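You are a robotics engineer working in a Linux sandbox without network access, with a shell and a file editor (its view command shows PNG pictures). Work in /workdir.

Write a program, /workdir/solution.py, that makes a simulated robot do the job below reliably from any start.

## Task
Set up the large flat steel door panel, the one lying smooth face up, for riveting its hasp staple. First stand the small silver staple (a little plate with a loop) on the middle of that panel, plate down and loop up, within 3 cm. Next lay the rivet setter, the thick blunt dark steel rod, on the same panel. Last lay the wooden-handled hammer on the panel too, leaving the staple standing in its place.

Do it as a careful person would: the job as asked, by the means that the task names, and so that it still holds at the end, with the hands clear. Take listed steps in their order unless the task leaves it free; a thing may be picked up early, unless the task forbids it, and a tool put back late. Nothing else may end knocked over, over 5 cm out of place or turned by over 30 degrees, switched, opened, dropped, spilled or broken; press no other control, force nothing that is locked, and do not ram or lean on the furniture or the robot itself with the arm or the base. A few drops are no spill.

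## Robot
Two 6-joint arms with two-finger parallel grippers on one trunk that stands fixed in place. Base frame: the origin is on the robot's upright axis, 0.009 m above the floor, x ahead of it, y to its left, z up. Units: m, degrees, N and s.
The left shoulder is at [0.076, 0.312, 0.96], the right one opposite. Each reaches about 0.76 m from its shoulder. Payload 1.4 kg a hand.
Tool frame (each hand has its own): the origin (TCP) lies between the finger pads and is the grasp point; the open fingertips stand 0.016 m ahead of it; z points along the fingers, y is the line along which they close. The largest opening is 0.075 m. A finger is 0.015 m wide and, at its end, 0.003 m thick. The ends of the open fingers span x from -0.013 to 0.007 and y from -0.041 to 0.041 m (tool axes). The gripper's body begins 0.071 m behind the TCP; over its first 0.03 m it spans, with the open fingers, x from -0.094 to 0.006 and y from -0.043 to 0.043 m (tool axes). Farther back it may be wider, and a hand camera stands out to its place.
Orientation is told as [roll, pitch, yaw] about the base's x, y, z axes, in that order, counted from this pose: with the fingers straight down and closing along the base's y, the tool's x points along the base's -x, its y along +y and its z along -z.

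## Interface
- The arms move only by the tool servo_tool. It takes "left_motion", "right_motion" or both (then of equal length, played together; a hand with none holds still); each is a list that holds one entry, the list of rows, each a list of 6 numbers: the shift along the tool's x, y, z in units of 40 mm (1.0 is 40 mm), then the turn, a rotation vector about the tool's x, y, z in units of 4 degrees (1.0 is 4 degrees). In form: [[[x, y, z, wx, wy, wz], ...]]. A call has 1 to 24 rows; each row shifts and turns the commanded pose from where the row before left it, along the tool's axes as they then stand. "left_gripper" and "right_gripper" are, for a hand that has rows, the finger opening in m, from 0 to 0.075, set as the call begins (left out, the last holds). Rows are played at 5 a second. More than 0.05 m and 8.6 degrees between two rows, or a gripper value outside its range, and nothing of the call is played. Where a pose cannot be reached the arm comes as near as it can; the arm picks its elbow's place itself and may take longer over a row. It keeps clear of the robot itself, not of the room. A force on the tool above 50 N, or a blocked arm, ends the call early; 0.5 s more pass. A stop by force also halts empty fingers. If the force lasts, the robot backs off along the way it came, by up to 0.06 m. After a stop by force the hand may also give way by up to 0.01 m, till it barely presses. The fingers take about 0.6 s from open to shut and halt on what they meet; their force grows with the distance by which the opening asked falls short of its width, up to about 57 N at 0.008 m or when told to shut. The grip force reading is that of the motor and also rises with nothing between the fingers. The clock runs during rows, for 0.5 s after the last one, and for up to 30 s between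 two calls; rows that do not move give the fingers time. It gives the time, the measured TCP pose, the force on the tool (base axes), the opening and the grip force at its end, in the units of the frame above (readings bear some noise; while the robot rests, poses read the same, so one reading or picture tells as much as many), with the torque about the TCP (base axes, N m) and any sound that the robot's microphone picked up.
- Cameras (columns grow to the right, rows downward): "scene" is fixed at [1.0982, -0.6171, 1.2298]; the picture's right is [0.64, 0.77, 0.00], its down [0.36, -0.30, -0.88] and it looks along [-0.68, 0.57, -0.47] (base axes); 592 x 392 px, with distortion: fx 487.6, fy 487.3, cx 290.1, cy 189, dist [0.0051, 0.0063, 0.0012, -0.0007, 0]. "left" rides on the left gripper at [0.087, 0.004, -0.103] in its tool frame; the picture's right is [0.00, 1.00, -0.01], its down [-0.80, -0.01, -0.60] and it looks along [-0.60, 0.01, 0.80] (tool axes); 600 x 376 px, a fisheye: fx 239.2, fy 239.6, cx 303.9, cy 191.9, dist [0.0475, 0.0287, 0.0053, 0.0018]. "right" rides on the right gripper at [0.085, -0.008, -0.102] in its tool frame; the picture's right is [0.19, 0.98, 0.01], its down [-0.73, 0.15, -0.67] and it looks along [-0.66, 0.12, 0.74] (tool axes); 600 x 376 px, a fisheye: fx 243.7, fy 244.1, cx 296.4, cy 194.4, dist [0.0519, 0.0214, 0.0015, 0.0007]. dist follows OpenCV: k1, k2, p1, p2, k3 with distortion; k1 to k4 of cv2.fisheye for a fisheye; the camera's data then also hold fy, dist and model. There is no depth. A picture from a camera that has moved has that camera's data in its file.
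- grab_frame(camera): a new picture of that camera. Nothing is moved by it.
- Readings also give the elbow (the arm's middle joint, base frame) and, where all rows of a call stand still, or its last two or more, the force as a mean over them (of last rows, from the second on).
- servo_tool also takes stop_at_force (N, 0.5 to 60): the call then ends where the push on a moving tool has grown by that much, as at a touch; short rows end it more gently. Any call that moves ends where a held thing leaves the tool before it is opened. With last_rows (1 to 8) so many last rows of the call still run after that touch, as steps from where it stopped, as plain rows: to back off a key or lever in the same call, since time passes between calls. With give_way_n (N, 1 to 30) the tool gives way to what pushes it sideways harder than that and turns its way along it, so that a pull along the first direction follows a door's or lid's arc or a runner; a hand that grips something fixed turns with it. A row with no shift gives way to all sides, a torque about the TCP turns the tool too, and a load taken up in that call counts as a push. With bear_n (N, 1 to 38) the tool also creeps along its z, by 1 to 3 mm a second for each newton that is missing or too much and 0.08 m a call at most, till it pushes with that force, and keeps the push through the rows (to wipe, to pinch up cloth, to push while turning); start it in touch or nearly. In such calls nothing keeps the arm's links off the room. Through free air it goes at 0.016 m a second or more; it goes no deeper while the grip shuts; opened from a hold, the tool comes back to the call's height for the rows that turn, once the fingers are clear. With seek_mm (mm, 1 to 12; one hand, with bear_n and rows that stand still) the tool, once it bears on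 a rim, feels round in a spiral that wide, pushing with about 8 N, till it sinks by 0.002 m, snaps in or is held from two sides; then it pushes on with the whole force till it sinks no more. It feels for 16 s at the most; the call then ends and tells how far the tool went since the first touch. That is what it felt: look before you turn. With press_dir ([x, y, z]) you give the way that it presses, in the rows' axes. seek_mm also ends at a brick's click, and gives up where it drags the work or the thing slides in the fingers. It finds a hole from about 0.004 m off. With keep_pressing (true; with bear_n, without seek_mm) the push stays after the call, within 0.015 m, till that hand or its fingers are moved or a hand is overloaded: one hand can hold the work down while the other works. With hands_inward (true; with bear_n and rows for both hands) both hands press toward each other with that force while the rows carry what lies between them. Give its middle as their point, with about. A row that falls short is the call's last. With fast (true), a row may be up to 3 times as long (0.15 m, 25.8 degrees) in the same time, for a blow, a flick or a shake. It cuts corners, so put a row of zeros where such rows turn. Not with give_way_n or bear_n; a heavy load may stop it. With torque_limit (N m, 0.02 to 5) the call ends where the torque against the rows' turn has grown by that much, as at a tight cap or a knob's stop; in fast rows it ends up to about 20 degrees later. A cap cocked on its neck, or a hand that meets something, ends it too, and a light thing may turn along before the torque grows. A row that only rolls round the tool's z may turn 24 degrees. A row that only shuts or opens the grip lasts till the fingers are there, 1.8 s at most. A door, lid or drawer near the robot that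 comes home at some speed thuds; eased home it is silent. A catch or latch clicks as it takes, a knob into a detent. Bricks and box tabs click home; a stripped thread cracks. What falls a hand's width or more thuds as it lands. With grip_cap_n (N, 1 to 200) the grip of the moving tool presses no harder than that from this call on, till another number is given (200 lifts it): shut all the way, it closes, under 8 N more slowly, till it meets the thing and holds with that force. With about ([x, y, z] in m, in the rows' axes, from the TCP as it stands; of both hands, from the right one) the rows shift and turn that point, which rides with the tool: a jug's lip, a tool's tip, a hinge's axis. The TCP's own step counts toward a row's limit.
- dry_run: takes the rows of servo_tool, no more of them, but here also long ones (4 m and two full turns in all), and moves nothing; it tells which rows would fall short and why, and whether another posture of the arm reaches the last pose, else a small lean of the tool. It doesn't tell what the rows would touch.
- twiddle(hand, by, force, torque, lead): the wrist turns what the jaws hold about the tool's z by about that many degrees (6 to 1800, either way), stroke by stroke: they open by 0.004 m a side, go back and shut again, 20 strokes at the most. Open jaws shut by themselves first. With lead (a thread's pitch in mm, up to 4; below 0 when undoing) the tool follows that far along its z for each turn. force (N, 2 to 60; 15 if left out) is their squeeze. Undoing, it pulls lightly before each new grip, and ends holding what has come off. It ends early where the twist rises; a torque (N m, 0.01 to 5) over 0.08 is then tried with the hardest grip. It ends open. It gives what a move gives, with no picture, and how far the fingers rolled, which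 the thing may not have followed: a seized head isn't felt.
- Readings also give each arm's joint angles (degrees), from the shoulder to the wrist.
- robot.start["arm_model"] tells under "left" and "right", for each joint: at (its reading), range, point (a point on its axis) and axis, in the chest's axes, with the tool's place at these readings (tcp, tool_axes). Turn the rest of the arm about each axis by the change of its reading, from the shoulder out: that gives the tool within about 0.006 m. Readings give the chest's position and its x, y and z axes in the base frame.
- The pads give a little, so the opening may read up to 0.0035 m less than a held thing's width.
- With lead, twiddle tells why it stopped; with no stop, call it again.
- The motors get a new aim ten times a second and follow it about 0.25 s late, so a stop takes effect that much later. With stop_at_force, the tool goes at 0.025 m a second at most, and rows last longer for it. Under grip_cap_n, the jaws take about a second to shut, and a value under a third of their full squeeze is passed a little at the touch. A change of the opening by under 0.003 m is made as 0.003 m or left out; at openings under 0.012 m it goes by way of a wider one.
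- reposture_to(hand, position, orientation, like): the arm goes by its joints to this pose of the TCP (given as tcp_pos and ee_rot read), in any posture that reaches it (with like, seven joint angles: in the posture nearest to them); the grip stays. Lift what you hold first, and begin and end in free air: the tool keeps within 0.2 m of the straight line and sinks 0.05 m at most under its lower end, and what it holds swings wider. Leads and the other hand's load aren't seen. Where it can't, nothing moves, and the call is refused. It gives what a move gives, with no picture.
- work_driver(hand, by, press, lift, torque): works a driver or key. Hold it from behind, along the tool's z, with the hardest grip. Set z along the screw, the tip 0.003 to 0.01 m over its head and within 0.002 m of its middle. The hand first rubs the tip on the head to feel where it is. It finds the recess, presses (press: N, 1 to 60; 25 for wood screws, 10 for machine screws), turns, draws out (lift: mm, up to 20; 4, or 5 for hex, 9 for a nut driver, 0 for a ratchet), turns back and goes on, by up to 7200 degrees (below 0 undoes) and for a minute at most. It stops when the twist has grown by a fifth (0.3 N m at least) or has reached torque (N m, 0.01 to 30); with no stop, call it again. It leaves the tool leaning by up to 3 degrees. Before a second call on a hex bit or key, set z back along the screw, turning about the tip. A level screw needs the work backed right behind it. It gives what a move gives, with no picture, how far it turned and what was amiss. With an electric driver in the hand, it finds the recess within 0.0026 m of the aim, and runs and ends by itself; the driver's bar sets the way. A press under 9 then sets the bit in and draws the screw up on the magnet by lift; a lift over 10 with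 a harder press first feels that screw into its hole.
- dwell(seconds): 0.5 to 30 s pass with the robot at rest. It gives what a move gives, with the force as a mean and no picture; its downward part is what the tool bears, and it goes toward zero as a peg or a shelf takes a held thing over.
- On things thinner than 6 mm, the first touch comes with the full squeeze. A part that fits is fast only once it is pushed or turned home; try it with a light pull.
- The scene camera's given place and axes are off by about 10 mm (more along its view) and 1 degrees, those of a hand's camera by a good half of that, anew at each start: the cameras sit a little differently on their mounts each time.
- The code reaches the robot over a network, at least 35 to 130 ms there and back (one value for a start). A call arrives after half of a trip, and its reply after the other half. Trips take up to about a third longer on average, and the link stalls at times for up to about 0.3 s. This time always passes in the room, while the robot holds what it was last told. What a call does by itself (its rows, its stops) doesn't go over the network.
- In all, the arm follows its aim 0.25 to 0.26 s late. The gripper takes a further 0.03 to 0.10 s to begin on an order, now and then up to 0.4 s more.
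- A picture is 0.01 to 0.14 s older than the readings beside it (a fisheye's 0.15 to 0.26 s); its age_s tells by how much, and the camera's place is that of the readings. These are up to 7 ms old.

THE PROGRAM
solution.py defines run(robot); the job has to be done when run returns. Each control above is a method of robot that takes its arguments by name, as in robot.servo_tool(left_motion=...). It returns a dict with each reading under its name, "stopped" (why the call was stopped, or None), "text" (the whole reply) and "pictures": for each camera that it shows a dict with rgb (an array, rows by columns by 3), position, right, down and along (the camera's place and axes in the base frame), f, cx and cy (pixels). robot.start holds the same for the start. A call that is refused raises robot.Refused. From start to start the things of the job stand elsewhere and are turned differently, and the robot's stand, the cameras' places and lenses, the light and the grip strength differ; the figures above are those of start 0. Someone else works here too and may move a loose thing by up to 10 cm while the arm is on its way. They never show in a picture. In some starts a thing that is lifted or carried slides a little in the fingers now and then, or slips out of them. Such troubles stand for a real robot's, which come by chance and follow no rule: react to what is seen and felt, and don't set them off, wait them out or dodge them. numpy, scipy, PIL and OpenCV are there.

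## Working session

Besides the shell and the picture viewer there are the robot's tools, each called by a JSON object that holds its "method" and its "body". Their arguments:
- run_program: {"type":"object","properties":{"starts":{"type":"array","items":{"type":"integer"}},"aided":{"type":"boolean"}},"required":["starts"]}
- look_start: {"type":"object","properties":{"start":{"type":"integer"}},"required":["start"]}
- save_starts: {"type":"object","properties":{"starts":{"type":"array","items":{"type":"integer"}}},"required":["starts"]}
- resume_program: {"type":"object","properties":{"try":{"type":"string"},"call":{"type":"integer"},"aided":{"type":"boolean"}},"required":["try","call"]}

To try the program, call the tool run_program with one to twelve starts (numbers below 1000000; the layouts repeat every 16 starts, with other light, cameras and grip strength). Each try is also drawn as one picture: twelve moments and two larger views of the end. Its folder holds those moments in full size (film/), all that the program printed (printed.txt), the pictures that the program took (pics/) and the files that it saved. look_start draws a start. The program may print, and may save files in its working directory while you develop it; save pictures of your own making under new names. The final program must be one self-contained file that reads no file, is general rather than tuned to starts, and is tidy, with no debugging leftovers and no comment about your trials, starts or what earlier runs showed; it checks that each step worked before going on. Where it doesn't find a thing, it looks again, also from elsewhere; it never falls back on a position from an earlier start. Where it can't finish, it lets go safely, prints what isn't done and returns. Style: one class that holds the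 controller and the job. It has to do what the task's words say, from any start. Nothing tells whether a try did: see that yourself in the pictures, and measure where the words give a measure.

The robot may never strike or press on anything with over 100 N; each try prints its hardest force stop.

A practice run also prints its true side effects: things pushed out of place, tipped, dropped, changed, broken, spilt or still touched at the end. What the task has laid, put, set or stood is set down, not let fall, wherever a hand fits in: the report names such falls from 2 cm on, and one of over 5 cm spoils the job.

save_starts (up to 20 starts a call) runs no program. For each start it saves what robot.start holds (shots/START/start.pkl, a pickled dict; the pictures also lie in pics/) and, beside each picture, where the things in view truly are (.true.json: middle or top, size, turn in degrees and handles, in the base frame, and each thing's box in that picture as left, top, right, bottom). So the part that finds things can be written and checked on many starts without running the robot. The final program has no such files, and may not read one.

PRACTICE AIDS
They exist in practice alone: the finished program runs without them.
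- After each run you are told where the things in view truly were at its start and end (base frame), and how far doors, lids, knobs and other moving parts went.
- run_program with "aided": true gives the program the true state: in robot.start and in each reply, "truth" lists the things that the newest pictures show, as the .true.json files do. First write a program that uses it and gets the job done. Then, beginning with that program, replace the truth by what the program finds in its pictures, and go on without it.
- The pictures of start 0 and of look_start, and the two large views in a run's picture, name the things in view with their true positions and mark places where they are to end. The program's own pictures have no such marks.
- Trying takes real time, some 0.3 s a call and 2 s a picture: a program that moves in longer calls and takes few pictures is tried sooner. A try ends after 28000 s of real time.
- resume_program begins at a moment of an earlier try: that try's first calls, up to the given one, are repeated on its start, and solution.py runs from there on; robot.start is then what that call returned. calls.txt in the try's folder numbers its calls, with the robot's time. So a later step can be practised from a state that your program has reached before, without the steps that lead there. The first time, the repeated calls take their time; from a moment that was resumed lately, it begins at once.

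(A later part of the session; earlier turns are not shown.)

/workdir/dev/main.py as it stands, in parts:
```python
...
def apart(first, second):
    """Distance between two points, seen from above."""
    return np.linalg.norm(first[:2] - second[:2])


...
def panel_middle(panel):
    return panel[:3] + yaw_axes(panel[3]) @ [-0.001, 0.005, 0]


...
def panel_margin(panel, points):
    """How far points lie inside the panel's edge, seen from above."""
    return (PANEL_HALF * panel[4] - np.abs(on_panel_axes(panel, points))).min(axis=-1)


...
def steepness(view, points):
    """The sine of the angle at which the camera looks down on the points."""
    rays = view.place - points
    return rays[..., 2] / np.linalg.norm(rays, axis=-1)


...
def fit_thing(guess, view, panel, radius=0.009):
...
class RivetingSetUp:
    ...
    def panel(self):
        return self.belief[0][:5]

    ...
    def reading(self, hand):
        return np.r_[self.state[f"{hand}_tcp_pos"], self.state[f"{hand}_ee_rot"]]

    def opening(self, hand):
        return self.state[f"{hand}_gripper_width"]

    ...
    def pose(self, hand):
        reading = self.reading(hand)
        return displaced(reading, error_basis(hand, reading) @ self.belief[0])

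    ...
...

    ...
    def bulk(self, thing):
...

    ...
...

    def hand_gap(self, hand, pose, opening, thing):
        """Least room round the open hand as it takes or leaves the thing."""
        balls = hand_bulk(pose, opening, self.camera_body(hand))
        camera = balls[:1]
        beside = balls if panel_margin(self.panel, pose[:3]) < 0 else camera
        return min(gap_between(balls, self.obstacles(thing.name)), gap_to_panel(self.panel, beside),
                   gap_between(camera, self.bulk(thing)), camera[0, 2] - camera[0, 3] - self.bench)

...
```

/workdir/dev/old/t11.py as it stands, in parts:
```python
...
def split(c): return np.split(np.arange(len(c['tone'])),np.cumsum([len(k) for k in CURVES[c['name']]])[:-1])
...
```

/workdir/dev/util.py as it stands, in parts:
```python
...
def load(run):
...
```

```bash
    """Points and outward normals of an edge as they are seen from the eye, all told from the thing's origin."""
    points = curve[:, :3] @ axes.T
    normals = np.cross(points - eye, np.gradient(points, axis=0))
    normals /= np.linalg.norm(normals, axis=1, keepdims=True)
    return points + curve[:, 3:4] * normals + curve[:, 4:] * np.tanh(5 * normals[:, 2:]) * UP, normals


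def edge_probes(curve, yaw, eye, cell):
    """Where an edge shows in level maps of the picture: columns of the cell's x and y, the map's level and the edge's facing."""
    points, normals = silhouette(curve, yaw_axes(yaw), eye)
    levels = np.round(points[:, 2:] / LEVEL)
    points = points + (eye - points) * (levels * LEVEL - points[:, 2:]) / np.maximum(eye[2] - points[:, 2:], 0.02)
    facings = 10 * np.round(np.degrees(np.arctan2(normals[:, 1], normals[:, 0])) / 10)
    return np.c_[np.round(points[:, :2] / cell), levels, facings].astype(int)


def match_parts(parts, view, panel, centre, radius, yaws, cell, slack, stride=1):
    """How well the picture's edges bear out each part, for each yaw and each spot of a grid round the centre."""
    origin = np.r_[centre[:2], 0]
    eye = view.place - origin - surface_height(panel, origin) * UP
    probes = [[[edge_probes(curve * panel[4], yaw + 180 * (part is LOOP and unit(yaw) @ eye < 0), eye, cell)
                for curve in part[0]] for yaw in yaws] for part in parts]
    cells = np.vstack([curve[:, :2] for part in probes for turn in part for curve in turn] + [[0, 0]])
    (left, low), (right, high), half = cells.min(axis=0), cells.max(axis=0), int(radius / cell)
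    y, x = np.mgrid[low - half:high + half + 1, left - half:right + half + 1] * cell
    ground = origin + np.dstack([x, y, 0 * x])
    ground[..., 2] = surface_height(panel, ground)

    def window(image, i, j):
        return image[j - low:j - low + 2 * half + 1:stride, i - left:i - left + 2 * half + 1:stride]

    @lru_cache(None)
    def layer(level):
        points = ground + level * LEVEL * UP
        tone = cv2.GaussianBlur(sample(view.tone, to_pixels(view, points)), (0, 0), 0.7)
        disc = cv2.getStructuringElement(cv2.MORPH_ELLIPSE, (int(0.01 / cell) * 2 + 1,) * 2)
        return np.dstack([tone, cv2.morphologyEx(tone[..., 0], cv2.MORPH_OPEN, disc)]), in_sight(view, panel, points)

    @lru_cache(None)
    def slopes(level, look):
        dy, dx = np.gradient(layer(level)[0] @ np.float32(look))
        slope = np.hypot(dx, dy) + np.float32(1e-6)
        return dx / slope, dy / slope, slope ** 2 / (slope ** 2 + 15 * cell + 0.3 * cv2.blur(slope, (7, 7)) ** 2)

    @lru_cache(80)
    def edges(level, look, facing):
        dx, dy, strength = slopes(level, look)
        agree = np.maximum(cv2.addWeighted(dx, -unit(facing)[0], dy, -unit(facing)[1], 0), 0.1)
        response = cv2.dilate(cv2.pow(agree, 12) * strength, np.ones((2 * slack + 1,) * 2))
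        return np.where(layer(level)[1], response, np.float32(0.2))

    def support(curves, look):
        shares = [sum(window(edges(level, look, facing), i, j) for i, j, level, facing in curve.tolist()) / len(curve)
                  for curve in curves]
        return np.prod(np.add(shares, 0.1), axis=0) ** (1 / len(curves)) - 0.1

    scores = [[np.max([support(curves, look) for look in part[1]], axis=0) for curves in turns] for part, turns in zip(parts, probes)]
    return np.maximum(scores, 0), window(ground, 0, 0)


def likeness(name, scores):
    """One score from those of the parts. The staple's plate can vanish against steel, so its loop may stand in for it."""
    if name == "staple":
        return 0.8 * np.maximum(scores[0], 0.4 * scores[0] + 0.7 * scores[1]) + 0.3 * scores[2:].sum(axis=0)
    if name == "setter":
        return scores[0] ** 0.7 * scores[1] ** 0.3
    return (scores[0] * scores[1]) ** 0.4 * scores[2] ** 0.2


def thing_guesses(name, view, panel, centre, radius, count=5):
    """The likeliest rough places for a thing round the centre."""
    large, model = name != "staple", MODELS[name]
    scores, spots = match_parts(model.parts[:2 + large], view, panel, centre, radius, model.yaws, 0.002, large, 1 + large)
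    scores = likeness(name, scores)
    best = scores.max(axis=0) * (steepness(view, spots) > 0.4) * in_sight(view, panel, spots + 0.01 * UP)
    guesses = []
    while len(guesses) < count and best.max() > 0:
        row, column = np.unravel_index(np.argmax(best), best.shape)
        guesses.append(make_thing(name, spots[row, column], model.yaws[np.argmax(scores[:, row, column])]))
        best[np.linalg.norm(spots - spots[row, column], axis=2) < 0.02] = 0
    return guesses


def fit_thing(guess, view, panel, radius=0.009):
    """The thing as it lies best on the picture near a guess, with its likeness."""
    if guess.name == "staple":
        yaws, cell = np.arange(0, 180, 7.5), 0.0007
    else:
        yaws, cell = guess.yaw + guess.model.yaws[1] * np.linspace(-1.5, 1.5, 9), 0.0012
    scores, spots = match_parts(guess.model.parts, view, panel, guess.origin, radius, yaws, cell, 1)
    scores = likeness(guess.name, scores)
    best = np.unravel_index(np.argmax(scores), scores.shape)
    return make_thing(guess.name, spots[best[1:]], yaws[best[0]], scores[best])


def likeliest_first(things):
    return sorted(things, key=lambda thing: -thing.likeness)


# The job

CLOSE, HIGH = 0.21, 0.29  # heights of the camera over what it inspects
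CARRY_GAP = 0.015  # room under a carried thing
TOUCH_LAG = 0.008  # a hand that stays this far over its commanded pose, and sinks no more, rests on something
ATTEMPTS = 8
# Rounds of wide views, each view told by how far ahead of the panel and to either side of it the hands look.
SURVEYS = (((-0.13, 0.39), (-0.03, 0.39)), ((-0.1, 0.16), (0.02, 0.16)), ((-0.13, 0.56), (0.09, 0.33)))


class RivetingSetUp:
    """The controller and the job. Poses are where the hand truly is; readings and aims are in the robot's own terms."""

    def __init__(self, robot):
        self.robot = robot
        self.state = robot.start
        self.aim = {hand: self.reading(hand) for hand in HANDS}
        self.load = dict.fromkeys(HANDS, 0.0)
        self.mount = {hand: np.zeros(3) for hand in HANDS}
        self.belief = new_belief(np.array([0.55, 0.0, 0.9, 90.0, 1.0]))
        self.surveys = {}
        self.things = {}
        self.holder = None

    @property
    def panel(self):
        return self.belief[0][:5]

    @property
    def bench(self):
        return self.panel[2] - PANEL_THICKNESS * self.panel[4]

    def reading(self, hand):
        return np.r_[self.state[f"{hand}_tcp_pos"], self.state[f"{hand}_ee_rot"]]

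    def opening(self, hand):
        return self.state[f"{hand}_gripper_width"]

    def lag(self, hand):
        return self.reading(hand)[2] - self.aim[hand][2]

    def pose(self, hand):
        reading = self.reading(hand)
        return displaced(reading, error_basis(hand, reading) @ self.belief[0])

    def as_read(self, hand, pose):
        return displaced(pose, -error_basis(hand, pose) @ self.belief[0])

    def reaches(self, hand, pose, spare=2.0):
        return posture(hand, self.as_read(hand, pose)).spare >= spare

    def camera_body(self, hand):
        start = self.robot.start
        picture, axes = start["pictures"][hand], tool_axes(np.r_[0, 0, 0, start[f"{hand}_ee_rot"]])
        return axes.T @ (picture["position"] - 0.011 * np.array(picture["along"]) - start[f"{hand}_tcp_pos"]) - self.mount[hand]

    # Moving

    def play(self, aims, speed=0.15, rest=1, grip=None):
        """Take the commanded poses straight to the aims and rest for some rows. False if the robot ended the move early."""
        steps = np.array([aim - self.aim[hand] for hand, aim in aims.items()])
        shift, turn = np.linalg.norm(steps.reshape(-1, 2, 3), axis=2).max(axis=0)
        count = int(np.ceil(max(5 * shift / speed, turn / 5)))
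        path = [np.array([self.aim[hand] for hand in aims])]
        for ways in np.linspace(path[0], path[0] + steps, count + 1)[1:]:
            ways = np.array([within_reach(hand, way) for hand, way in zip(aims, ways)])
            turn = np.linalg.norm((ways - path[-1])[:, 3:], axis=1).max()
            path += list(np.linspace(path[-1], ways, int(turn / 6.3) + 2)[1:])
        path += path[-1:] * rest
        for first in range(0, len(path) - 1, 24):
            parts = dict(zip(aims, np.swapaxes(path[first:first + 25], 0, 1)))
            call = {f"{hand}_motion": [[motion_row(*pair) for pair in zip(part, part[1:])]] for hand, part in parts.items()}
            if grip is not None:
                call.update({f"{hand}_gripper": float(grip) for hand in aims})
            self.state = self.robot.servo_tool(**call)
            if self.state["stopped"] or "out of reach" in self.state["text"]:
                self.aim.update({hand: self.reading(hand) for hand in aims})
                return False
            self.aim.update({hand: part[-1] for hand, part in parts.items()})
        return True

    def aim_for(self, hand, pose):
        reading = self.as_read(hand, pose)
        return displaced(reading, -self.load[hand] * sag(hand, reading))

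    def move(self, hand, pose, **how):
        return self.play({hand: self.aim_for(hand, pose)}, **how)

    def settle(self, hand, pose, within):
        """Work against the joints' friction until the tool is at the pose or meets something. Gives what is left to go."""
        for _ in range(5):
            miss = pose - self.pose(hand)
            aim = self.aim[hand] + miss
            pressing = self.lag(hand) > 0.011 and miss[2] < 0 or np.linalg.norm((aim - self.aim_for(hand, pose))[:3]) > 0.022
            if np.abs(miss[:3]).max() < within or pressing or not self.play({hand: aim}, speed=0.04):
                break
        return np.abs((pose - self.pose(hand))[:3]).max()

    def travel(self, hand, pose, grip=None):
        """Move an empty hand, high enough to pass over everything."""
        here, safe = self.pose(hand), self.bench + 0.105
        if apart(pose, here) > 0.03 or abs(pose[5] - here[5]) > 15:
            for way in (here, pose):
                if way[2] < safe - 0.01:
                    self.move(hand, raised(way, safe - way[2]), rest=0)
        return self.move(hand, pose, rest=2, grip=grip)

    def park(self, hand):
        pose = make_pose((0.28, 0.42 * SIDE[hand], 1.01), 6)
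        if np.linalg.norm((pose - self.pose(hand))[:3]) > 0.03:
            self.travel(hand, pose)

    # Seeing

    def shot(self, hand):
        return hand, self.robot.grab_frame(camera=hand)["pictures"][hand], self.reading(hand), self.opening(hand)

    def look(self, hand):
        """A new picture, placed in the room by the panel's edges."""
        mean, cov = self.belief
        drift = np.zeros(len(mean))
        drift[[0, 1, 3]] = 0.002, 0.002, 0.4
        self.belief, view = register((mean, cov + np.diag(drift ** 2)), make_view(*self.shot(hand), self.mount[hand]))
        return view

    def viewpoint(self, hand, target, height, heading):
        """The steepest pose from which the camera has the target in the open part of its picture."""
        for lean in range(0, 50, 2):
            pose = make_pose((0, 0, 0), lean, heading)
            camera = target + height * (UP - np.tan(np.radians(lean + 18)) * unit(heading))
            pose[:3] = camera - tool_axes(pose) @ self.camera_body(hand)
            pose[0] = max(pose[0], 0.27)
            if self.reaches(hand, pose):
                break
        return pose

    def find_panel(self):
        """Look from above with both hands, from more places if need be, until the panel and the cameras' mounts are clear."""
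        self.play({hand: raised(self.aim[hand], max(1.0 - self.aim[hand][2], 0)) for hand in HANDS})
        shots, mounts = [], {hand: [] for hand in HANDS}
        for x, y, z, lean, grip in ((0.32, 0.14, 1.05, 15, 0.075), (0.44, 0.15, 1.05, 23, 0.0), (0.38, 0.22, 1.08, 25, 0.075),
                                    (0.3, 0.15, 1.1, 28, 0.06), (0.5, 0.15, 1.08, 35, 0.075)):
            self.play({hand: make_pose((x, y * SIDE[hand], z), lean) for hand in HANDS}, rest=3, grip=grip)
            for hand in HANDS:
                shots.append(self.shot(hand))
                if grip:
                    mounts[hand].append(find_mount(shots[-1]))
            if len(shots) < 4:
                continue
            fits = {hand: max(mounts[hand], key=lambda fit: fit.match) for hand in HANDS}
            self.mount = {hand: fit.params for hand, fit in fits.items()}
            views = [make_view(*shot, self.mount[shot[0]]) for shot in shots]
            trials = [register_all(guess, views[i:] + views[:i]) for i in range(-4, 0) for guess in panel_guesses(views[i])]
            _, (mean, _) = max(trials, key=lambda trial: trial[0])
            total, belief = register_all(mean[:5], views)
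            if total > 230 and all(fit.match > 0.7 for fit in fits.values()):
                break
        if total < 150:
            raise RuntimeError("the panel was not found")
        self.belief = belief

    def survey(self, ahead, aside):
        """Wide views of the bench to both sides, each with the point that it looks at."""
        if (ahead, aside) not in self.surveys:
            views = []
            for hand in sorted(HANDS, key=lambda hand: self.pose(hand)[1] * SIDE[hand]):
                target = np.r_[self.panel[:2] + [ahead, aside * SIDE[hand]], self.bench]
                self.travel(hand, self.viewpoint(hand, target, min(0.34, 1.14 - self.bench), 0.0), 0.0)
                views.append((self.look(hand), target))
            self.surveys[ahead, aside] = views
        return self.surveys[ahead, aside]

    def sightings(self, name, view, centre, radius):
        """What looks like the thing round the centre and is none of the other things, best first."""
        fits = [fit_thing(guess, view, self.panel) for guess in thing_guesses(name, view, self.panel, centre, radius)]
        return likeliest_first(fit for fit in fits if gap_between(self.bulk(fit), self.obstacles(name)) > -0.008)

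    def leads(self, name, views):
        """The places that are most worth a close look, by all the wide views that show them."""
        leads = []
        for thing in likeliest_first(thing for view, target in views for thing in self.sightings(name, view, target, 0.28)):
            if thing.likeness > 0.7 * thing.model.likely and all(apart(thing.origin, lead.origin) > 0.03 for lead in leads):
                showing = [view for view, _ in views if self.shows(view, thing)]
                thing.likeness = np.mean([fit_thing(thing, view, self.panel).likeness for view in showing] or thing.likeness)
                leads.append(thing)
        return [lead for lead in likeliest_first(leads)[:3] if lead.likeness > 0.7 * lead.model.likely]

    def shows(self, view, thing):
        return steepness(view, thing.origin) > 0.35 and in_sight(view, self.panel, self.bulk(thing)[:12, :3]).mean() > 0.7

    def look_for(self, name, point, height, turn):
        """The best sighting of a thing, if any, in a new picture of the place round the point."""
        hand = min(HANDS, key=lambda hand: apart(point, SHOULDER[hand]))
        for panel_checked in (False, True):
            self.park(OTHER_HAND[hand])
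            self.travel(hand, self.viewpoint(hand, point, height, bearing(hand, point) + turn), 0.075 if height == CLOSE else 0.0)
            view = self.look(hand)
            if panel_checked or not view.astray:
                return self.sightings(name, view, point, 0.13)[:1]
            self.find_panel()

    def inspect(self, expected, vantages):
        """Look round where a thing is expected, from each (height, turn) in turn, until a close look shows it. Else None."""
        name, model, earlier = expected.name, expected.model, [expected]
        for height, turn in vantages:
            point = expected.origin
            for _ in range(2):
                thing = next(iter(self.look_for(name, point, height, turn)), None)
                if thing is None or thing.likeness < 0.85 * model.likely:
                    break
                if height == CLOSE and apart(thing.origin, point) < 0.045:
                    again = any(apart(thing.origin, other.origin) < 0.015 for other in earlier)
                    if thing.likeness > (model.likely if again else model.sure):
                        return thing
                    earlier.append(thing)
                    break
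                earlier.append(thing)
                point, height = thing.origin, CLOSE
        return None

    def search(self, name):
        """Follow the leads from ever wider views of the bench."""
        for stations in SURVEYS:
            found = []
            for lead in self.leads(name, [view for station in stations for view in self.survey(*station)]):
                thing = self.inspect(lead, ((CLOSE, 0), (HIGH, 0)) if lead.likeness > lead.model.likely else ((HIGH, 0),))
                if thing and thing.likeness > thing.model.sure:
                    return thing
                found += [thing] if thing else []
            if found:
                return likeliest_first(found)[0]
        return None

    def locate(self, name):
        """Find a thing by a close look: where it was last known, or else anywhere on the bench."""
        known = self.things.pop(name, None)
        thing = known and self.inspect(known, ((CLOSE, 0), (HIGH, 0), (CLOSE, 35), (CLOSE, -35)))
        for fresh_views in (known is not None, True):
            if not thing:
                if fresh_views:
                    self.surveys.clear()
                thing = self.search(name)
        if not thing:
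            raise RuntimeError(f"the {name} was not found")
        self.things[name] = thing
        return thing

    # Planning

    def bulk(self, thing):
        return in_room(thing.model.bulk, thing.origin, yaw_axes(thing.yaw), self.panel[4])

    def obstacles(self, name):
        return np.vstack([np.zeros((0, 4))] + [self.bulk(thing) for thing in self.things.values() if thing.name != name])

    def in_place(self, thing):
        if thing.name == "staple":
            return apart(thing.origin, panel_middle(self.panel)) < 0.024
        return panel_margin(self.panel, self.bulk(thing)[:, :3]).min() > -0.005 and panel_margin(self.panel, thing.origin) > 0.025

    def hand_gap(self, hand, pose, opening, thing):
        """Least room round the open hand as it takes or leaves the thing."""
        balls = hand_bulk(pose, opening, self.camera_body(hand))
        camera = balls[:1]
        beside = balls if panel_margin(self.panel, pose[:3]) < 0 else camera
        return min(gap_between(balls, self.obstacles(thing.name)), gap_to_panel(self.panel, beside),
                   gap_between(camera, self.bulk(thing)), camera[0, 2] - camera[0, 3] - self.bench)

    def grasp_pose(self, thing, lean, heading):
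        """The pose at which the fingers' pads cross the thing's middle height, with their tips just over the ground."""
        point = thing.origin + thing.model.grip_at * self.panel[4] * unit(thing.yaw)
        height = thing.model.tip_height + tip_drop(lean)
        back = (height - 0.0135 * self.panel[4]) * np.tan(np.radians(lean)) + 0.002 / np.cos(np.radians(lean))
        return make_pose(point + height * UP - back * unit(heading), lean, heading)

    def grasps(self, thing, failed):
        """Every feasible way to take the thing, each with its cost. Ways like those that have failed cost more."""
        yaw = thing.yaw + 90 * (thing.name == "staple")
        for hand in HANDS:
            toward = bearing(hand, thing.origin)
            for heading in (toward + wrap(yaw - toward), toward + wrap(yaw + 180 - toward)):
                for lean in range(8, 53, 3):
                    pose = self.grasp_pose(thing, lean, heading)
                    if self.reaches(hand, pose) and self.reaches(hand, raised(pose, self.panel[2] + CARRY_GAP - thing.origin[2])):
                        gap = self.hand_gap(hand, pose, thing.model.opening, thing)
                        cost = lean / 30 + (abs(heading - toward) / 90) ** 2 + 300 * max(0.012 - gap, 0)
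                        cost += sum(apart(pose, other) < 0.015 and np.abs(pose - other)[3:].max() < 10 for other in failed)
                        yield SimpleNamespace(hand=hand, pose=pose, lean=lean, heading=heading, cost=cost)

    def release_pose(self, thing, grasp, spot, extra_lean=0.0):
        heading = grasp.heading + spot.yaw - thing.yaw
        tilt = turn_axes(-np.radians(extra_lean) * unit(heading + 90))
        offset = tilt @ yaw_axes(spot.yaw - thing.yaw) @ (grasp.pose[:3] - thing.origin)
        return make_pose(spot.origin + offset + 0.011 * np.sin(np.radians(extra_lean)) * UP, grasp.lean + extra_lean, heading)

    def staple_spots(self, thing, grasp):
        """The nearest to the middle that this grasp can stand the staple, if at all, with its cost and the hand's pose."""
        middle = panel_middle(self.panel)
        heading = bearing(grasp.hand, middle)
        for short in (0, 0.004, 0.008, 0.012, 0.016, 0.02, 0.04, 0.06, 0.09):
            spot = make_thing("staple", middle - short * unit(heading), thing.yaw + heading - grasp.heading)
            for extra_lean in (0, 5, 10, 15, 20):
                pose = self.release_pose(thing, grasp, spot, extra_lean)
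                if self.reaches(grasp.hand, raised(pose, CARRY_GAP), 1.5) and self.hand_gap(grasp.hand, pose, 0.02, spot) > 0.003:
                    return [(200 * short + extra_lean / 15, spot, pose)]
        return []

    def tool_spots(self, thing):
        """Places where the tool lies wholly on the panel and well clear of the rest, with their costs, best first."""
        spots, others, axes = [], self.obstacles(thing.name), yaw_axes(self.panel[3])
        for u in np.arange(-0.2, 0.21, 0.02):
            for v in np.arange(-0.12, 0.121, 0.01):
                origin = self.panel[:3] + self.panel[4] * axes @ [u, v, 0]
                for yaw in thing.yaw + wrap(self.panel[3] - thing.yaw, 15) + np.arange(-90, 91, 15):
                    spot = make_thing(thing.name, origin, yaw)
                    balls = self.bulk(spot)
                    inside = (panel_margin(self.panel, balls[:, :3]) - balls[:, 3]).min()
                    gap = gap_between(balls, others)
                    if inside > 0.004 and gap > 0.025:
                        cost = (4 * apart(origin, thing.origin) + abs(yaw - thing.yaw) / 90 + 60 * max(0.07 - gap, 0)
                                + 40 * max(0.02 - inside, 0) + 30 * max(0.075 - panel_margin(self.panel, origin), 0))
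                        spots.append((cost, spot))
        return sorted(spots, key=lambda entry: entry[0])[:250]

    def carry_height(self, thing, grasp, release):
        """How far to raise the grasp so that the thing and the hand pass over the panel and whatever is on the way."""
        held = np.vstack([self.bulk(thing), hand_bulk(grasp.pose, 0.025, self.camera_body(grasp.hand))])
        rise = self.panel[2] + CARRY_GAP - (held[:, 2] - held[:, 3]).min()
        others = self.obstacles(thing.name)
        held[:, :3] -= grasp.pose[:3]
        for step in np.linspace(0, release - grasp.pose, 25):
            balls = in_room(held, grasp.pose[:3] + step[:3] * [1, 1, 0], yaw_axes(step[5]))
            near = np.linalg.norm(balls[:, None, :2] - others[:, :2], axis=2) < balls[:, 3:] + others[:, 3] + 0.015
            need = others[:, 2] + others[:, 3] + CARRY_GAP - (balls[:, 2:3] - balls[:, 3:])
            rise = need[near].max(initial=rise)
        return rise

    def plan(self, thing, failed=()):
        """The cheapest way to bring a thing to its place: the hand, its poses to grasp and release, and the carry's rise."""
        best = SimpleNamespace(cost=np.inf)
        spots = [] if thing.name == "staple" else self.tool_spots(thing)
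        for grasp in sorted(self.grasps(thing, failed), key=lambda grasp: grasp.cost):
            options = self.staple_spots(thing, grasp) if thing.name == "staple" else (
                (cost, spot, self.release_pose(thing, grasp, spot)) for cost, spot in spots)
            for cost, spot, release in options:
                cost += grasp.cost
                if cost >= best.cost:
                    break
                if not self.reaches(grasp.hand, raised(release, CARRY_GAP), 1.5):
                    continue
                rise = self.carry_height(thing, grasp, release)
                cost += 60 * max(thing.origin[2] + rise - self.panel[2] - CARRY_GAP, 0)
                cost += 150 * max(0.012 - self.hand_gap(grasp.hand, release, thing.model.opening, spot), 0)
                if cost < best.cost:
                    best = SimpleNamespace(cost=cost, hand=grasp.hand, grasp=grasp.pose, release=release, rise=rise)
        if best.cost == np.inf:
            raise RuntimeError(f"no hand can bring the {thing.name} to its place")
        return best

    # Handling

    def shift_of(self, thing, view):
        """How far the thing lies from its known place in a view from just over it. None if it is gone."""
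        if not self.shows(view, thing):
            return np.zeros(3)
        seen = fit_thing(thing, view, self.panel, 0.012)
        if seen.likeness < 0.75 * thing.model.likely:
            return None
        shift = (seen.origin - thing.origin) * [1, 1, 0]
        depth = (thing.origin - view.place) * [1, 1, 0] / apart(thing.origin, view.place)
        return shift - (shift @ depth) * depth * np.interp(steepness(view, thing.origin), (0.42, 0.7), (1, 0))

    def take(self, thing, plan, doubt):
        """Grasp the thing. With doubt, only if a last look from over it still shows it. True if the hand holds it."""
        hand = plan.hand
        self.park(OTHER_HAND[hand])
        self.travel(hand, raised(plan.grasp, max(plan.rise, 0.035)), thing.model.opening)
        shift = self.shift_of(thing, self.look(hand))
        if shift is not None:
            thing.origin += shift
            plan.grasp[:3] += shift
        elif doubt:
            return False
        self.move(hand, raised(plan.grasp, 0.028), speed=0.06)
        self.settle(hand, raised(plan.grasp, 0.028), 0.004)
        self.play({hand: self.aim[hand] + plan.grasp - self.pose(hand)}, speed=0.04)
        if self.settle(hand, plan.grasp, 0.002) > 0.01:
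            return False
        self.play({hand: raised(self.reading(hand), 0.003 * (self.lag(hand) > 0.011))}, rest=4, grip=0.0)
        return self.holds(hand, thing)

    def holds(self, hand, thing):
        least, most = thing.model.widths
        return least < self.opening(hand) < most and not self.state["stopped"]

    def bear(self, hand, thing, pose, speed):
        """Move the held thing, and learn the load from how the arm sags. False if the thing is lost."""
        self.move(hand, pose, speed=speed)
        self.load[hand] += 0.8 * np.clip((self.pose(hand)[2] - pose[2]) / sag(hand, pose)[2], -2, 2)
        return self.holds(hand, thing)

    def carry(self, thing, plan):
        """Carry the thing low to its place and set it down. One that slides in the fingers short of the panel is put back."""
        hand, width, lifted = plan.hand, self.opening(plan.hand), raised(plan.grasp, plan.rise)
        self.load[hand] = thing.model.weight * self.panel[4] ** 3
        for _ in range(4):
            if not self.bear(hand, thing, lifted, 0.06):
                return
            if self.pose(hand)[2] > lifted[2] - 0.003:
                break
        end = plan.release
        over = raised(end, thing.origin[2] + plan.rise - self.panel[2])
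        for way in np.linspace(lifted, over, int(apart(over, lifted) / 0.04) + 2)[1:]:
            sliding = abs(self.opening(hand) - width) > 0.0015 and panel_margin(self.panel, self.pose(hand)[:3]) < 0
            if not self.bear(hand, thing, lifted if sliding else way, 0.1):
                return
            if sliding:
                end = plan.grasp
                break
        self.touch_down(hand, end)

    def touch_down(self, hand, pose):
        """Lower the hand to the pose, and on in short steps until what it holds rests on something."""
        self.move(hand, raised(pose, 0.004), speed=0.04)
        trim = (pose - self.pose(hand)) * [1, 1, 0, 1, 1, 1] * 0.7
        self.load[hand] = 0.0
        aim = self.aim_for(hand, pose) + trim
        for _ in range(15):
            if self.state["stopped"]:
                break
            before = self.reading(hand)[2]
            self.play({hand: aim}, speed=0.03)
            if before - self.reading(hand)[2] < 0.0009 and self.lag(hand) > TOUCH_LAG:
                break
            aim = raised(self.aim[hand], -0.003)
        self.play({hand: raised(self.reading(hand), -0.001)}, speed=0.04)

    def let_go(self, hand):
        self.load[hand], self.holder, width = 0.0, None, self.opening(hand)
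        for extra in (0.006, 0.024):
            self.play({hand: self.aim[hand]}, rest=2, grip=np.clip(width + extra, 0.013, 0.075))
        self.move(hand, raised(self.pose(hand), 0.045), speed=0.06)

    def follow(self, thing, plan):
        """Note where the hand has taken the thing."""
        pose = self.pose(plan.hand)
        turn = pose[5] - plan.grasp[5]
        origin = pose[:3] + yaw_axes(turn) @ (thing.origin - plan.grasp[:3])
        self.things[thing.name] = make_thing(thing.name, np.r_[origin[:2], surface_height(self.panel, origin)], thing.yaw + turn)

    def rehearse(self, plan):
        """Look from over the release, to learn the arm's error in that posture."""
        self.park(OTHER_HAND[plan.hand])
        self.travel(plan.hand, raised(plan.release, 0.07))
        self.look(plan.hand)

    def bring(self, name):
        """Bring a thing to its place, again and again until a close look shows it there. True if it was there already."""
        failed = []
        for attempt in range(ATTEMPTS + 1):
            thing = self.locate(name)
            if self.in_place(thing):
                return attempt == 0
            if attempt == ATTEMPTS:
                raise RuntimeError(f"the {name} did not get to its place")
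            plan = self.plan(thing, failed)
            if self.take(thing, plan, doubt=all(apart(plan.grasp, grasp) > 0.015 for grasp in failed)):
                self.holder = plan.hand
                self.carry(thing, plan)
                self.follow(thing, plan)
            else:
                failed.append(plan.grasp)
            self.let_go(plan.hand)

    def clear_away(self):
        """Set down what a hand still holds, and take both hands away from the work."""
        if self.holder:
            self.touch_down(self.holder, raised(self.pose(self.holder), -CARRY_GAP))
            self.let_go(self.holder)
        for hand in HANDS:
            self.park(hand)

    def run(self):
        to_do = list(MODELS)
        try:
            self.find_panel()
            for name in reversed(to_do):
                self.locate(name)
            self.rehearse(self.plan(self.things["staple"]))
            for _ in range(4):
                to_do, untouched = list(MODELS), True
                while to_do:
                    untouched &= self.bring(to_do[0])
                    to_do.pop(0)
                if untouched:
                    break
        except (RuntimeError, self.robot.Refused) as trouble:
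            print(f"Not done: placing the {', '.join(to_do)} on the panel, as {trouble}.")
        try:
            self.clear_away()
        except self.robot.Refused as trouble:
            print(f"Not done: taking the hands away, as {trouble}.")


def run(robot):
    RivetingSetUp(robot).run()
E
python3 -c "import main"; wc main.py
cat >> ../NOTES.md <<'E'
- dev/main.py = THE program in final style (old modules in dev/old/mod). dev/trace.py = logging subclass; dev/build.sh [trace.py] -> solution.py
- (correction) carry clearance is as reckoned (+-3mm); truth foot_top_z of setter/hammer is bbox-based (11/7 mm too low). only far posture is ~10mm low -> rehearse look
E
```

```text
 1086  6812 55363 main.py
```

```bash
cd /workdir/dev && cat > trace.py <<'E'


import pickle, time, traceback
class Traced(RivetingSetUp):
    def __init__(s,robot):
        super().__init__(robot); s.log=[]; s.out=[]; s.tag='P'; s.t0=time.process_time()
    def say(s,*a): s.out.append('%6.1f '%s.state['t']+' '.join(str(x) for x in a))
    def th(s,t): return None if t is None else '%s %s yaw %.0f L %.2f'%(t.name,np.round(t.origin,3),t.yaw,t.likeness)
    def note(s,tag,hand,pose):
        s.say('     ',tag,'off',np.round((s.pose(hand)-pose)*[1e3,1e3,1e3,1,1,1],1),'lag',np.round((s.reading(hand)-s.aim[hand])[:3]*1e3,1),'w',s.opening(hand),'load %.1f'%s.load[hand])
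    def shot(s,hand):
        r=super().shot(hand); s.log.append(dict(tag=s.tag,cam=hand,pic=dict(r[1]),pose=r[2],opening=r[3])); return r
    def look(s,hand):
        v=super().look(hand); s.log[-1].update(placed=(v.place,v.axes,s.panel.copy()),mount=s.mount[hand]); v.index=len(s.log)-1
        s.say('   look',v.index,hand,s.tag,'gain %.0f'%v.gain,'ASTRAY'*bool(v.astray),'panel',np.round(s.panel,3)); return v
    def play(s,aims,**k):
        ok=super().play(aims,**k)
        if not ok: s.say('!!',s.state['stopped'],[l for l in s.state['text'].split('\n') if 'reach' in l])
        if s.tag=='down': s.note('step',list(aims)[0],s.end)
        return ok
    def find_panel(s):
        s.tag='P'; super().find_panel(); s.say('panel',np.round(s.panel,3),'shots',len(s.log),s.mount)
    def survey(s,*a): s.tag='S'; return super().survey(*a)
    def sightings(s,name,view,*a):
        r=super().sightings(name,view,*a); s.log[view.index].setdefault('things',[]).extend((t.name,t.origin,t.yaw,t.likeness) for t in r[:1])
        s.say('    seen',view.index,' | '.join(s.th(t) for t in r[:2])); return r
    def leads(s,name,views):
        r=super().leads(name,views); s.say('  leads',' | '.join(s.th(t) for t in r)); return r
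    def look_for(s,name,point,height,turn):
        s.tag='%s_%s%d'%(name[:2],'close' if height==CLOSE else 'high',turn); return super().look_for(name,point,height,turn)
    def locate(s,name):
        t=super().locate(name); s.say('LOCATED',s.th(t),'IN PLACE' if s.in_place(t) else '', 'mid %.3f margin %.3f'%(apart(t.origin,panel_middle(s.panel)),panel_margin(s.panel,s.bulk(t)[:,:3]).min())); return t
    def plan(s,thing,*a):
        p=super().plan(thing,*a); s.say('PLAN',thing.name,p.hand,'cost %.1f rise %.3f'%(p.cost,p.rise),np.round(p.grasp,3),np.round(p.release,3),'gap %.3f'%s.hand_gap(p.hand,p.grasp,thing.model.opening,thing)); return p
    def rehearse(s,p): s.tag='rehearse'; return super().rehearse(p)
    def shift_of(s,thing,view):
        r=super().shift_of(thing,view); f=fit_thing(thing,view,s.panel,.012); s.log[view.index]['things']=[(f.name,f.origin,f.yaw,f.likeness)]
        s.say('    shift',None if r is None else np.round(r*1e3,1),'shows',s.shows(view,thing),'steep %.2f'%steepness(view,thing.origin),s.th(f)); return r
    def take(s,thing,plan,doubt):
        s.tag=thing.name[:2]+'_hover'; r=super().take(thing,plan,doubt); s.note('TAKEN' if r else 'NOT TAKEN',plan.hand,plan.grasp); return r
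    def settle(s,hand,pose,within):
        r=super().settle(hand,pose,within)
        if within<.003: s.note('settled',hand,pose)
        return r
    def bear(s,hand,thing,pose,speed):
        r=super().bear(hand,thing,pose,speed); s.note('bear' if r else 'LOST',hand,pose); return r
    def touch_down(s,hand,pose):
        s.tag='down'; s.end=pose; super().touch_down(hand,pose); s.tag=''
def run(robot):
    np.set_printoptions(suppress=True,linewidth=200,precision=4)
    j=Traced(robot)
    try: j.run()
    except Exception: j.out.append(traceback.format_exc()); raise
    finally:
        j.say('END cpu %.0f'%(time.process_time()-j.t0),'pictures',len(j.log))
        pickle.dump(j.log,open('log.pkl','wb')); open('trace.txt','w').write('\n'.join(j.out)+'\n')
E
cat > build.sh <<'E'
#!/bin/bash
cd /workdir/dev; cat main.py "$@" > ../solution.py
E
mv trace.py tracer.py; ./build.sh tracer.py; cd .. && python3 -c "import solution"
```

```text
(no output)
```

{"method": "run_program", "body": {"starts": [200,201]}}

```text
start 200: the program ran to its end; ended at 131 s after 79 calls; force stops 0; side effects: none; picture: runs/009_start200/film.png
truly, at the start (base frame, m): hasp staple middle [0.443, 0.355, 0.863], turned 149.0 degrees; steel cabinet door panel middle [0.486, -0.08, 0.869], turned -98.0 degrees; rivet snap middle [0.597, 0.267, 0.867], turned -97.0 degrees; ball-pein hammer middle [0.391, -0.533, 0.865], turned 12.0 degrees; small tin middle [0.515, 0.785, 0.884], turned -97.0 degrees; black hinge middle [0.465, -0.732, 0.859], turned -153.0 degrees; hinge leaf middle [0.466, -0.734, 0.856], turned to 0.0 degrees (shut 0.0, open -180.0); black hinge middle [0.477, -0.731, 0.853], turned -156.0 degrees; black hinge middle [0.537, -0.712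, 0.855], turned -153.0 degrees; hinge leaf middle [0.538, -0.714, 0.853], turned to 0.0 degrees (shut 0.0, open -180.0); hinge leaf middle [0.447, -0.746, 0.859], turned to 0.0 degrees (shut 0.0, open -180.0); hinge leaf middle [0.517, -0.725, 0.858], turned to 0.0 degrees (shut 0.0, open -180.0); hinge leaf middle [0.48, -0.738, 0.864], turned to -86.8 degrees (shut 0.0, open -180.0); black hinge middle [0.449, -0.748, 0.856], turned -145.0 degrees; black hinge middle [0.52, -0.726, 0.856], turned -119.0 degrees; sheet offcut middle [0.571, -0.702, 0.857], turned -105.0 degrees
truly, at the end (base frame, m): hasp staple middle [0.498, -0.087, 0.898], turned 49.0 degrees; steel cabinet door panel middle [0.486, -0.08, 0.869], turned -98.0 degrees; rivet snap middle [0.597, 0.267, 0.867], turned -97.0 degrees; ball-pein hammer middle [0.391, -0.533, 0.865], turned 12.0 degrees; punched disc middle [0.585, 0.236, 0.852], turned 5.0 degrees; old punched disc middle [0.625, 0.332, 0.852], turned -81.0 degrees; black hinge middle [0.465, -0.732, 0.859], turned -153.0 degrees; hinge leaf middle [0.428, -0.754, 0.859], turned to 0.0 degrees (shut 0.0, open -180.0); hinge leaf middle [0.466, -0.734, 0.856], turned to 0.0 degrees (shut 0.0, open -180.0); hinge leaf middle [0.447, -0.746, 0.859], turned to 0.0 degrees (shut 0.0, open -180.0); black hinge middle [0.429, -0.755, 0.856], turned -147.0 degrees; hinge leaf middle [0.413, -0.763, 0.856], turned to -58.3 degrees (shut 0.0, open -180.0); black hinge middle [0.405, -0.768, 0.861], turned -58.0 degrees; black hinge middle [0.449, -0.748, 0.856], turned -145.0 degrees; black hinge middle [0.477, -0.731, 0.853], turned -156.0 degrees; hinge leaf middle [0.48, -0.738, 0.864], turned to -86.8 degrees (shut 0.0, open -180.0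)
truly, parts that move: hinge leaf turns from 0 (shut) to -180 (open) degrees: 0 at the start, 0 to 0 on the way, 0 at the end; hinge leaf turns from 0 (shut) to -180 (open) degrees: 0 at the start, 0 to 0 on the way, 0 at the end; hinge leaf turns from 0 (shut) to -180 (open) degrees: 0 at the start, 0 to 0 on the way, 0 at the end; hinge leaf turns from 0 (shut) to -180 (open) degrees: 0 at the start, 0 to 0 on the way, 0 at the end; hinge leaf turns from 0 (shut) to -180 (open) degrees: -86.8 at the start, -86.8 to -86.8 on the way, -86.8 at the end; hinge leaf turns from 0 (shut) to -180 (open) degrees: -20.5 at the start, -20.5 to -20.5 on the way, -20.5 at the end; hinge leaf turns from 0 (shut) to -180 (open) degrees: 0 at the start, 0 to 0 on the way, 0 at the end; hinge leaf turns from 0 (shut) to -180 (open) degrees: 0 at the start, 0 to 0 on the way, 0 at the end
Not done: placing the setter, hammer on the panel, as no hand can bring the setter to its place.

start 201: the program ran to its end; ended at 441 s after 284 calls; force stops 0; side effects: door was pushed out of place; picture: runs/009_start201/film.png
truly, at the start (base frame, m): hasp staple middle [0.472, 0.289, 0.828], turned 124.0 degrees; steel cabinet door panel middle [0.483, -0.075, 0.834], turned -97.0 degrees; rivet snap middle [0.568, 0.276, 0.832], turned -97.0 degrees; ball-pein hammer middle [0.36, -0.445, 0.83], turned -22.0 degrees; punched disc middle [0.573, 0.305, 0.818], turned -46.0 degrees; old punched disc middle [0.614, 0.358, 0.818], turned -28.0 degrees; old punched disc middle [0.596, 0.307, 0.818], turned -14.0 degrees; old punched disc middle [0.593, 0.293, 0.818], turned -33.0 degrees; punched disc middle [0.616, 0.339, 0.818], turned -66.0 degrees; old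 punched disc middle [0.621, 0.348, 0.818], turned -55.0 degrees; punched disc middle [0.614, 0.327, 0.818], turned -54.0 degrees; small tin middle [0.488, 0.778, 0.848], turned -97.0 degrees; punched disc middle [0.621, 0.316, 0.818], turned -81.0 degrees; old punched disc middle [0.634, 0.349, 0.818], turned -27.0 degrees; old punched disc middle [0.63, 0.337, 0.818], turned -15.0 degrees; old punched disc middle [0.631, 0.321, 0.818], turned -20.0 degrees
truly, at the end (base frame, m): hasp staple middle [0.507, -0.025, 0.862], turned 54.0 degrees; steel cabinet door panel middle [0.497, -0.018, 0.834], turned -92.0 degrees; rivet snap middle [0.519, 0.161, 0.866], turned -97.0 degrees; ball-pein hammer middle [0.457, -0.243, 0.88], turned -43.0 degrees; black hinge middle [0.439, -0.691, 0.824], turned -153.0 degrees; hinge leaf middle [0.403, -0.712, 0.824], turned to 0.0 degrees (shut 0.0, open -180.0); hinge leaf middle [0.422, -0.704, 0.824], turned to 0.0 degrees (shut 0.0, open -180.0); punched disc middle [0.573, 0.305, 0.818], turned -46.0 degrees; black hinge middle [0.405, -0.714, 0.822], turned -147.0 degrees; black hinge middle [0.424, -0.706, 0.822], turned -145.0 degrees; black hinge middle [0.381, -0.726, 0.826], turned -58.0 degrees; hinge leaf middle [0.389, -0.721, 0.822], turned to -58.2 degrees (shut 0.0, open -180.0); black hinge middle [0.451, -0.691, 0.818], turned -157.0 degrees; hinge leaf middle [0.454, -0.697, 0.828], turned to -87.2 degrees (shut 0.0, open -180.0); hinge leaf middle [0.433, -0.718, 0.827], turned to 0.0 degrees (shut 0.0, open -180.0); black hinge middle [0.435, -0.716, 0.825], turned -52.0 degrees
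truly, parts that move: hinge leaf turns from 0 (shut) to -180 (open) degrees: 0 at the start, 0 to 0 on the way, 0 at the end; hinge leaf turns from 0 (shut) to -180 (open) degrees: 0 at the start, 0 to 0 on the way, 0 at the end; hinge leaf turns from 0 (shut) to -180 (open) degrees: -87.2 at the start, -87.2 to -87.2 on the way, -87.2 at the end; hinge leaf turns from 0 (shut) to -180 (open) degrees: 0 at the start, 0 to 0 on the way, 0 at the end; hinge leaf turns from 0 (shut) to -180 (open) degrees: 0 at the start, 0 to 0 on the way, 0 at the end; hinge leaf turns from 0 (shut) to -180 (open) degrees: -19.5 at the start, -19.5 to -19.5 on the way, -19.5 at the end; hinge leaf turns from 0 (shut) to -180 (open) degrees: 0 at the start, 0 to 0 on the way, 0 at the end; hinge leaf turns from 0 (shut) to -180 (open) degrees: 0 at the start, 0 to 0 on the way, 0 at the end
Not done: placing the hammer on the panel, as the hammer did not get to its place.
```

```bash
cd /workdir && grep -v "step off" runs/009_start200/trace.txt | cut -c1-190
```

```text
   8.2 panel [  0.486  -0.076   0.887 -98.822   1.166] shots 4 {'left': array([ 0.004 ,  0.0021, -0.0057]), 'right': array([ 0.0064,  0.0033, -0.0019])}
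  16.3    look 4 right S gain 78  panel [  0.49   -0.08    0.882 -98.753   1.186]
  18.9    look 5 left S gain 90  panel [  0.487  -0.082   0.884 -98.475   1.18 ]
  20.6    look 6 left S gain 82  panel [  0.486  -0.083   0.884 -98.576   1.179]
  22.4    look 7 right S gain 67  panel [  0.487  -0.08    0.884 -98.367   1.177]
  22.4     seen 4 hammer [ 0.519 -0.514  0.852] yaw 10 L 0.52 | hammer [ 0.502 -0.523  0.852] yaw 8 L 0.29
  22.4     seen 5 hammer [0.314 0.441 0.852] yaw 259 L 0.32 | hammer [0.25  0.266 0.852] yaw 83 L 0.29
  22.4     seen 6 hammer [0.325 0.42  0.852] yaw 246 L 0.25 | hammer [0.546 0.248 0.852] yaw 176 L 0.24
  22.4     seen 7 hammer [ 0.524 -0.512  0.852] yaw 10 L 0.54 | hammer [ 0.74  -0.658  0.852] yaw 166 L 0.34
  22.4   leads hammer [ 0.524 -0.512  0.852] yaw 10 L 0.53 | hammer [ 0.74  -0.658  0.852] yaw 166 L 0.34 | hammer [0.314 0.441 0.852] yaw 259 L 0.32
  31.2    look 8 right ha_close0 gain 0  panel [  0.487  -0.08    0.884 -98.367   1.177]
  31.2     seen 8 hammer [ 0.526 -0.511  0.852] yaw 12 L 0.54 | hammer [ 0.508 -0.503  0.852] yaw 350 L 0.28
  31.2 LOCATED hammer [ 0.526 -0.511  0.852] yaw 12 L 0.54  mid 0.432 margin -0.246
  31.2     seen 4 setter [ 0.474 -0.75   0.852] yaw 123 L 0.42 | setter [ 0.545 -0.75   0.852] yaw 125 L 0.38
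  31.2     seen 5 setter [0.314 0.355 0.852] yaw 84 L 0.37 | setter [0.317 0.481 0.852] yaw 82 L 0.34
  31.2     seen 6 setter [0.584 0.268 0.852] yaw 165 L 0.37 | setter [0.337 0.381 0.852] yaw 82 L 0.32
  31.2     seen 7 setter [ 0.482 -0.752  0.852] yaw 120 L 0.42 | setter [ 0.436 -0.746  0.852] yaw 27 L 0.42
  31.2   leads setter [ 0.482 -0.752  0.852] yaw 120 L 0.43 | setter [ 0.545 -0.75   0.852] yaw 125 L 0.39 | setter [0.314 0.355 0.852] yaw 84 L 0.38
  35.6    look 9 right se_high0 gain 0  panel [  0.487  -0.08    0.884 -98.367   1.177]
  35.6     seen 9 setter [ 0.518 -0.794  0.852] yaw 115 L 0.44 | setter [ 0.506 -0.802  0.852] yaw 38 L 0.42
  38.0    look 10 right se_close0 gain 0  panel [  0.487  -0.08    0.884 -98.367   1.177]
  38.0     seen 10 setter [ 0.468 -0.78   0.852] yaw 141 L 0.46 | setter [ 0.522 -0.795  0.852] yaw 107 L 0.44
  40.1    look 11 right se_high0 gain 0  panel [  0.487  -0.08    0.884 -98.367   1.177]
  40.1     seen 11 setter [ 0.52  -0.793  0.852] yaw 115 L 0.42 | setter [ 0.44  -0.758  0.852] yaw 31 L 0.41
  42.2    look 12 right se_close0 gain 0  panel [  0.487  -0.08    0.884 -98.367   1.177]
  42.2     seen 12 setter [ 0.52  -0.794  0.852] yaw 112 L 0.50 | setter [ 0.47  -0.781  0.852] yaw 141 L 0.47
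  47.7    look 13 left se_high0 gain 79  panel [  0.487  -0.083   0.885 -98.473   1.176]
  47.7     seen 13 setter [0.296 0.333 0.852] yaw 82 L 0.39 | setter [0.299 0.357 0.852] yaw 88 L 0.36
  47.7 LOCATED setter [ 0.52  -0.794  0.852] yaw 112 L 0.50  mid 0.712 margin -0.455
  47.7     seen 4 staple [ 0.555 -0.517  0.852] yaw 98 L 0.57 | staple [ 0.517 -0.735  0.852] yaw 52 L 0.48
  47.7     seen 5 staple [0.441 0.357 0.852] yaw 150 L 0.62 | staple [0.322 0.364 0.852] yaw 82 L 0.41
  47.7     seen 6 staple [0.442 0.356 0.852] yaw 150 L 0.73 | staple [0.734 0.134 0.852] yaw 172 L 0.36
  47.7     seen 7 staple [ 0.484 -0.753  0.852] yaw 30 L 0.62 | staple [ 0.554 -0.513  0.852] yaw 98 L 0.60
  47.7   leads staple [0.442 0.356 0.852] yaw 150 L 0.68 | staple [ 0.484 -0.753  0.852] yaw 30 L 0.62 | staple [ 0.554 -0.513  0.852] yaw 98 L 0.58
  52.7    look 14 left st_close0 gain 36  panel [  0.485  -0.084   0.885 -98.573   1.175]
  52.7     seen 14 staple [0.442 0.354 0.852] yaw 150 L 0.92 | staple [0.378 0.226 0.852] yaw 90 L 0.35
  52.7 LOCATED staple [0.442 0.354 0.852] yaw 150 L 0.92  mid 0.441 margin -0.171
  52.7 PLAN staple left cost 1.4 rise 0.048 [  0.438   0.349   0.875   0.    -32.     60.   ] [  0.485  -0.079   0.908   0.    -32.    -41.694] gap 0.026
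  57.4    look 15 left rehearse gain 50  panel [  0.486  -0.084   0.885 -98.621   1.175]
  61.5    look 16 left st_close0 gain 36  panel [  0.486  -0.083   0.885 -98.473   1.175]
  61.5     seen 16 staple [0.442 0.355 0.852] yaw 150 L 0.93 | staple [0.379 0.226 0.852] yaw 90 L 0.32
  61.5 LOCATED staple [0.442 0.355 0.852] yaw 150 L 0.93  mid 0.441 margin -0.171
  61.5 PLAN staple left cost 1.4 rise 0.048 [  0.438   0.349   0.875   0.    -32.     60.   ] [  0.486  -0.078   0.908   0.    -32.    -41.593] gap 0.027
  66.5    look 17 left st_hover gain 0  panel [  0.486  -0.083   0.885 -98.473   1.175]
  66.5     shift [ 0.2 -4.6  0. ] shows True steep 0.68 staple [0.442 0.35  0.852] yaw 150 L 0.94
  70.8       settled off [ 1.6 -0.5  0.6  0.  -0.1 -0. ] lag [ 1.4 -0.2  4.3] w 0.0263 load 0.0
  72.4       TAKEN off [ 1.6 -0.5  0.7  0.  -0.1  0.1] lag [0.  0.  0.1] w 0.0014 load 0.0
  74.0       bear off [-1.9  0.4 -7.   0.9  0.3 -0.3] lag [-2.1  0.3 -7. ] w 0.0014 load 1.6
  75.0       bear off [ 1.1  0.6 -2.8  0.1 -0.1  0.1] lag [-2.4 -0.6 -7.6] w 0.0014 load 2.3
  76.2       bear off [ 6.1  1.6  3.3 -1.  -1.2  1.3] lag [ 0.5  0.6 -3.9] w 0.0014 load 1.5
  77.5       bear off [ 3.6  2.3  2.7 -0.7 -1.1  1.1] lag [-0.2  2.1 -2.1] w 0.0014 load 0.8
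  78.7       bear off [ 0.5  3.   2.2 -0.4 -0.6  0.8] lag [-1.7  3.1 -0.6] w 0.0014 load 0.3
  79.9       bear off [-0.3  2.3  1.8  0.2 -0.3  0.4] lag [-1.2  2.5  0.6] w 0.0014 load -0.1
  81.1       bear off [-3.8  3.5 -0.4  0.4  0.   0.4] lag [-3.7  3.4 -0.2] w 0.0014 load 0.0
  82.3       bear off [-4.1  4.2  1.4  0.1  0.   0.7] lag [-4.2  4.2  1.4] w 0.0014 load -0.3
  83.5       bear off [-3.1  3.5  0.   0.1  0.1  0.6] lag [-2.4  3.2  1.1] w 0.0014 load -0.3
  84.8       bear off [-0.9  3.2  0.2  0.1 -0.1  0.4] lag [-0.3  2.8  1.4] w 0.0014 load -0.3
  86.1       bear off [-0.2  2.4  0.8  0.1 -0.   0.6] lag [0.5 2.  2.2] w 0.0014 load -0.4
  87.3       bear off [ 0.3  1.6  0.2 -0.  -0.   0.5] lag [1.2 0.8 2.4] w 0.0014 load -0.4
  88.5       bear off [ 1.5  2.5  1.8 -0.1  0.1  0.6] lag [2.4 1.7 4.3] w 0.0014 load -0.7
 106.8    look 18 right st_close0 gain 56  panel [  0.484  -0.077   0.886 -98.375   1.175]
 106.8     seen 18 staple [ 0.495 -0.085  0.886] yaw 45 L 0.81 | staple [ 0.372 -0.072  0.886] yaw 38 L 0.30
 106.8 LOCATED staple [ 0.495 -0.085  0.886] yaw 45 L 0.81 IN PLACE mid 0.010 margin 0.142
 112.5    look 19 right se_close0 gain 0  panel [  0.484  -0.077   0.886 -98.375   1.175]
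 112.5     seen 19 setter [ 0.432 -0.761  0.853] yaw 30 L 0.46 | setter [ 0.514 -0.793  0.853] yaw 112 L 0.44
 114.2    look 20 right se_close0 gain 0  panel [  0.484  -0.077   0.886 -98.375   1.175]
 114.2     seen 20 setter [ 0.464 -0.78   0.853] yaw 135 L 0.48 | setter [ 0.514 -0.79   0.853] yaw 110 L 0.46
 116.3    look 21 right se_high0 gain 0  panel [  0.484  -0.077   0.886 -98.375   1.175]
 116.3     seen 21 setter [ 0.545 -0.772  0.853] yaw 40 L 0.45 | setter [ 0.518 -0.788  0.853] yaw 110 L 0.44
 118.4    look 22 right se_close0 gain 0  panel [  0.484  -0.077   0.886 -98.375   1.175]
 118.4     seen 22 setter [ 0.554 -0.762  0.853] yaw 128 L 0.46 | setter [ 0.481 -0.737  0.853] yaw 27 L 0.44
 121.3    look 23 right se_close35 gain 0  panel [  0.484  -0.077   0.886 -98.375   1.175]
 121.3     seen 23 setter [ 0.542 -0.772  0.853] yaw 42 L 0.45 | setter [ 0.534 -0.722  0.853] yaw 48 L 0.44
 125.7    look 24 right se_close-35 gain 0  panel [  0.484  -0.077   0.886 -98.375   1.175]
 125.7     seen 24 setter [ 0.526 -0.785  0.853] yaw 63 L 0.53 | setter [ 0.49  -0.764  0.853] yaw 138 L 0.44
 125.7 LOCATED setter [ 0.526 -0.785  0.853] yaw 63 L 0.53  mid 0.709 margin -0.454
 131.2 END cpu 18 pictures 25
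```

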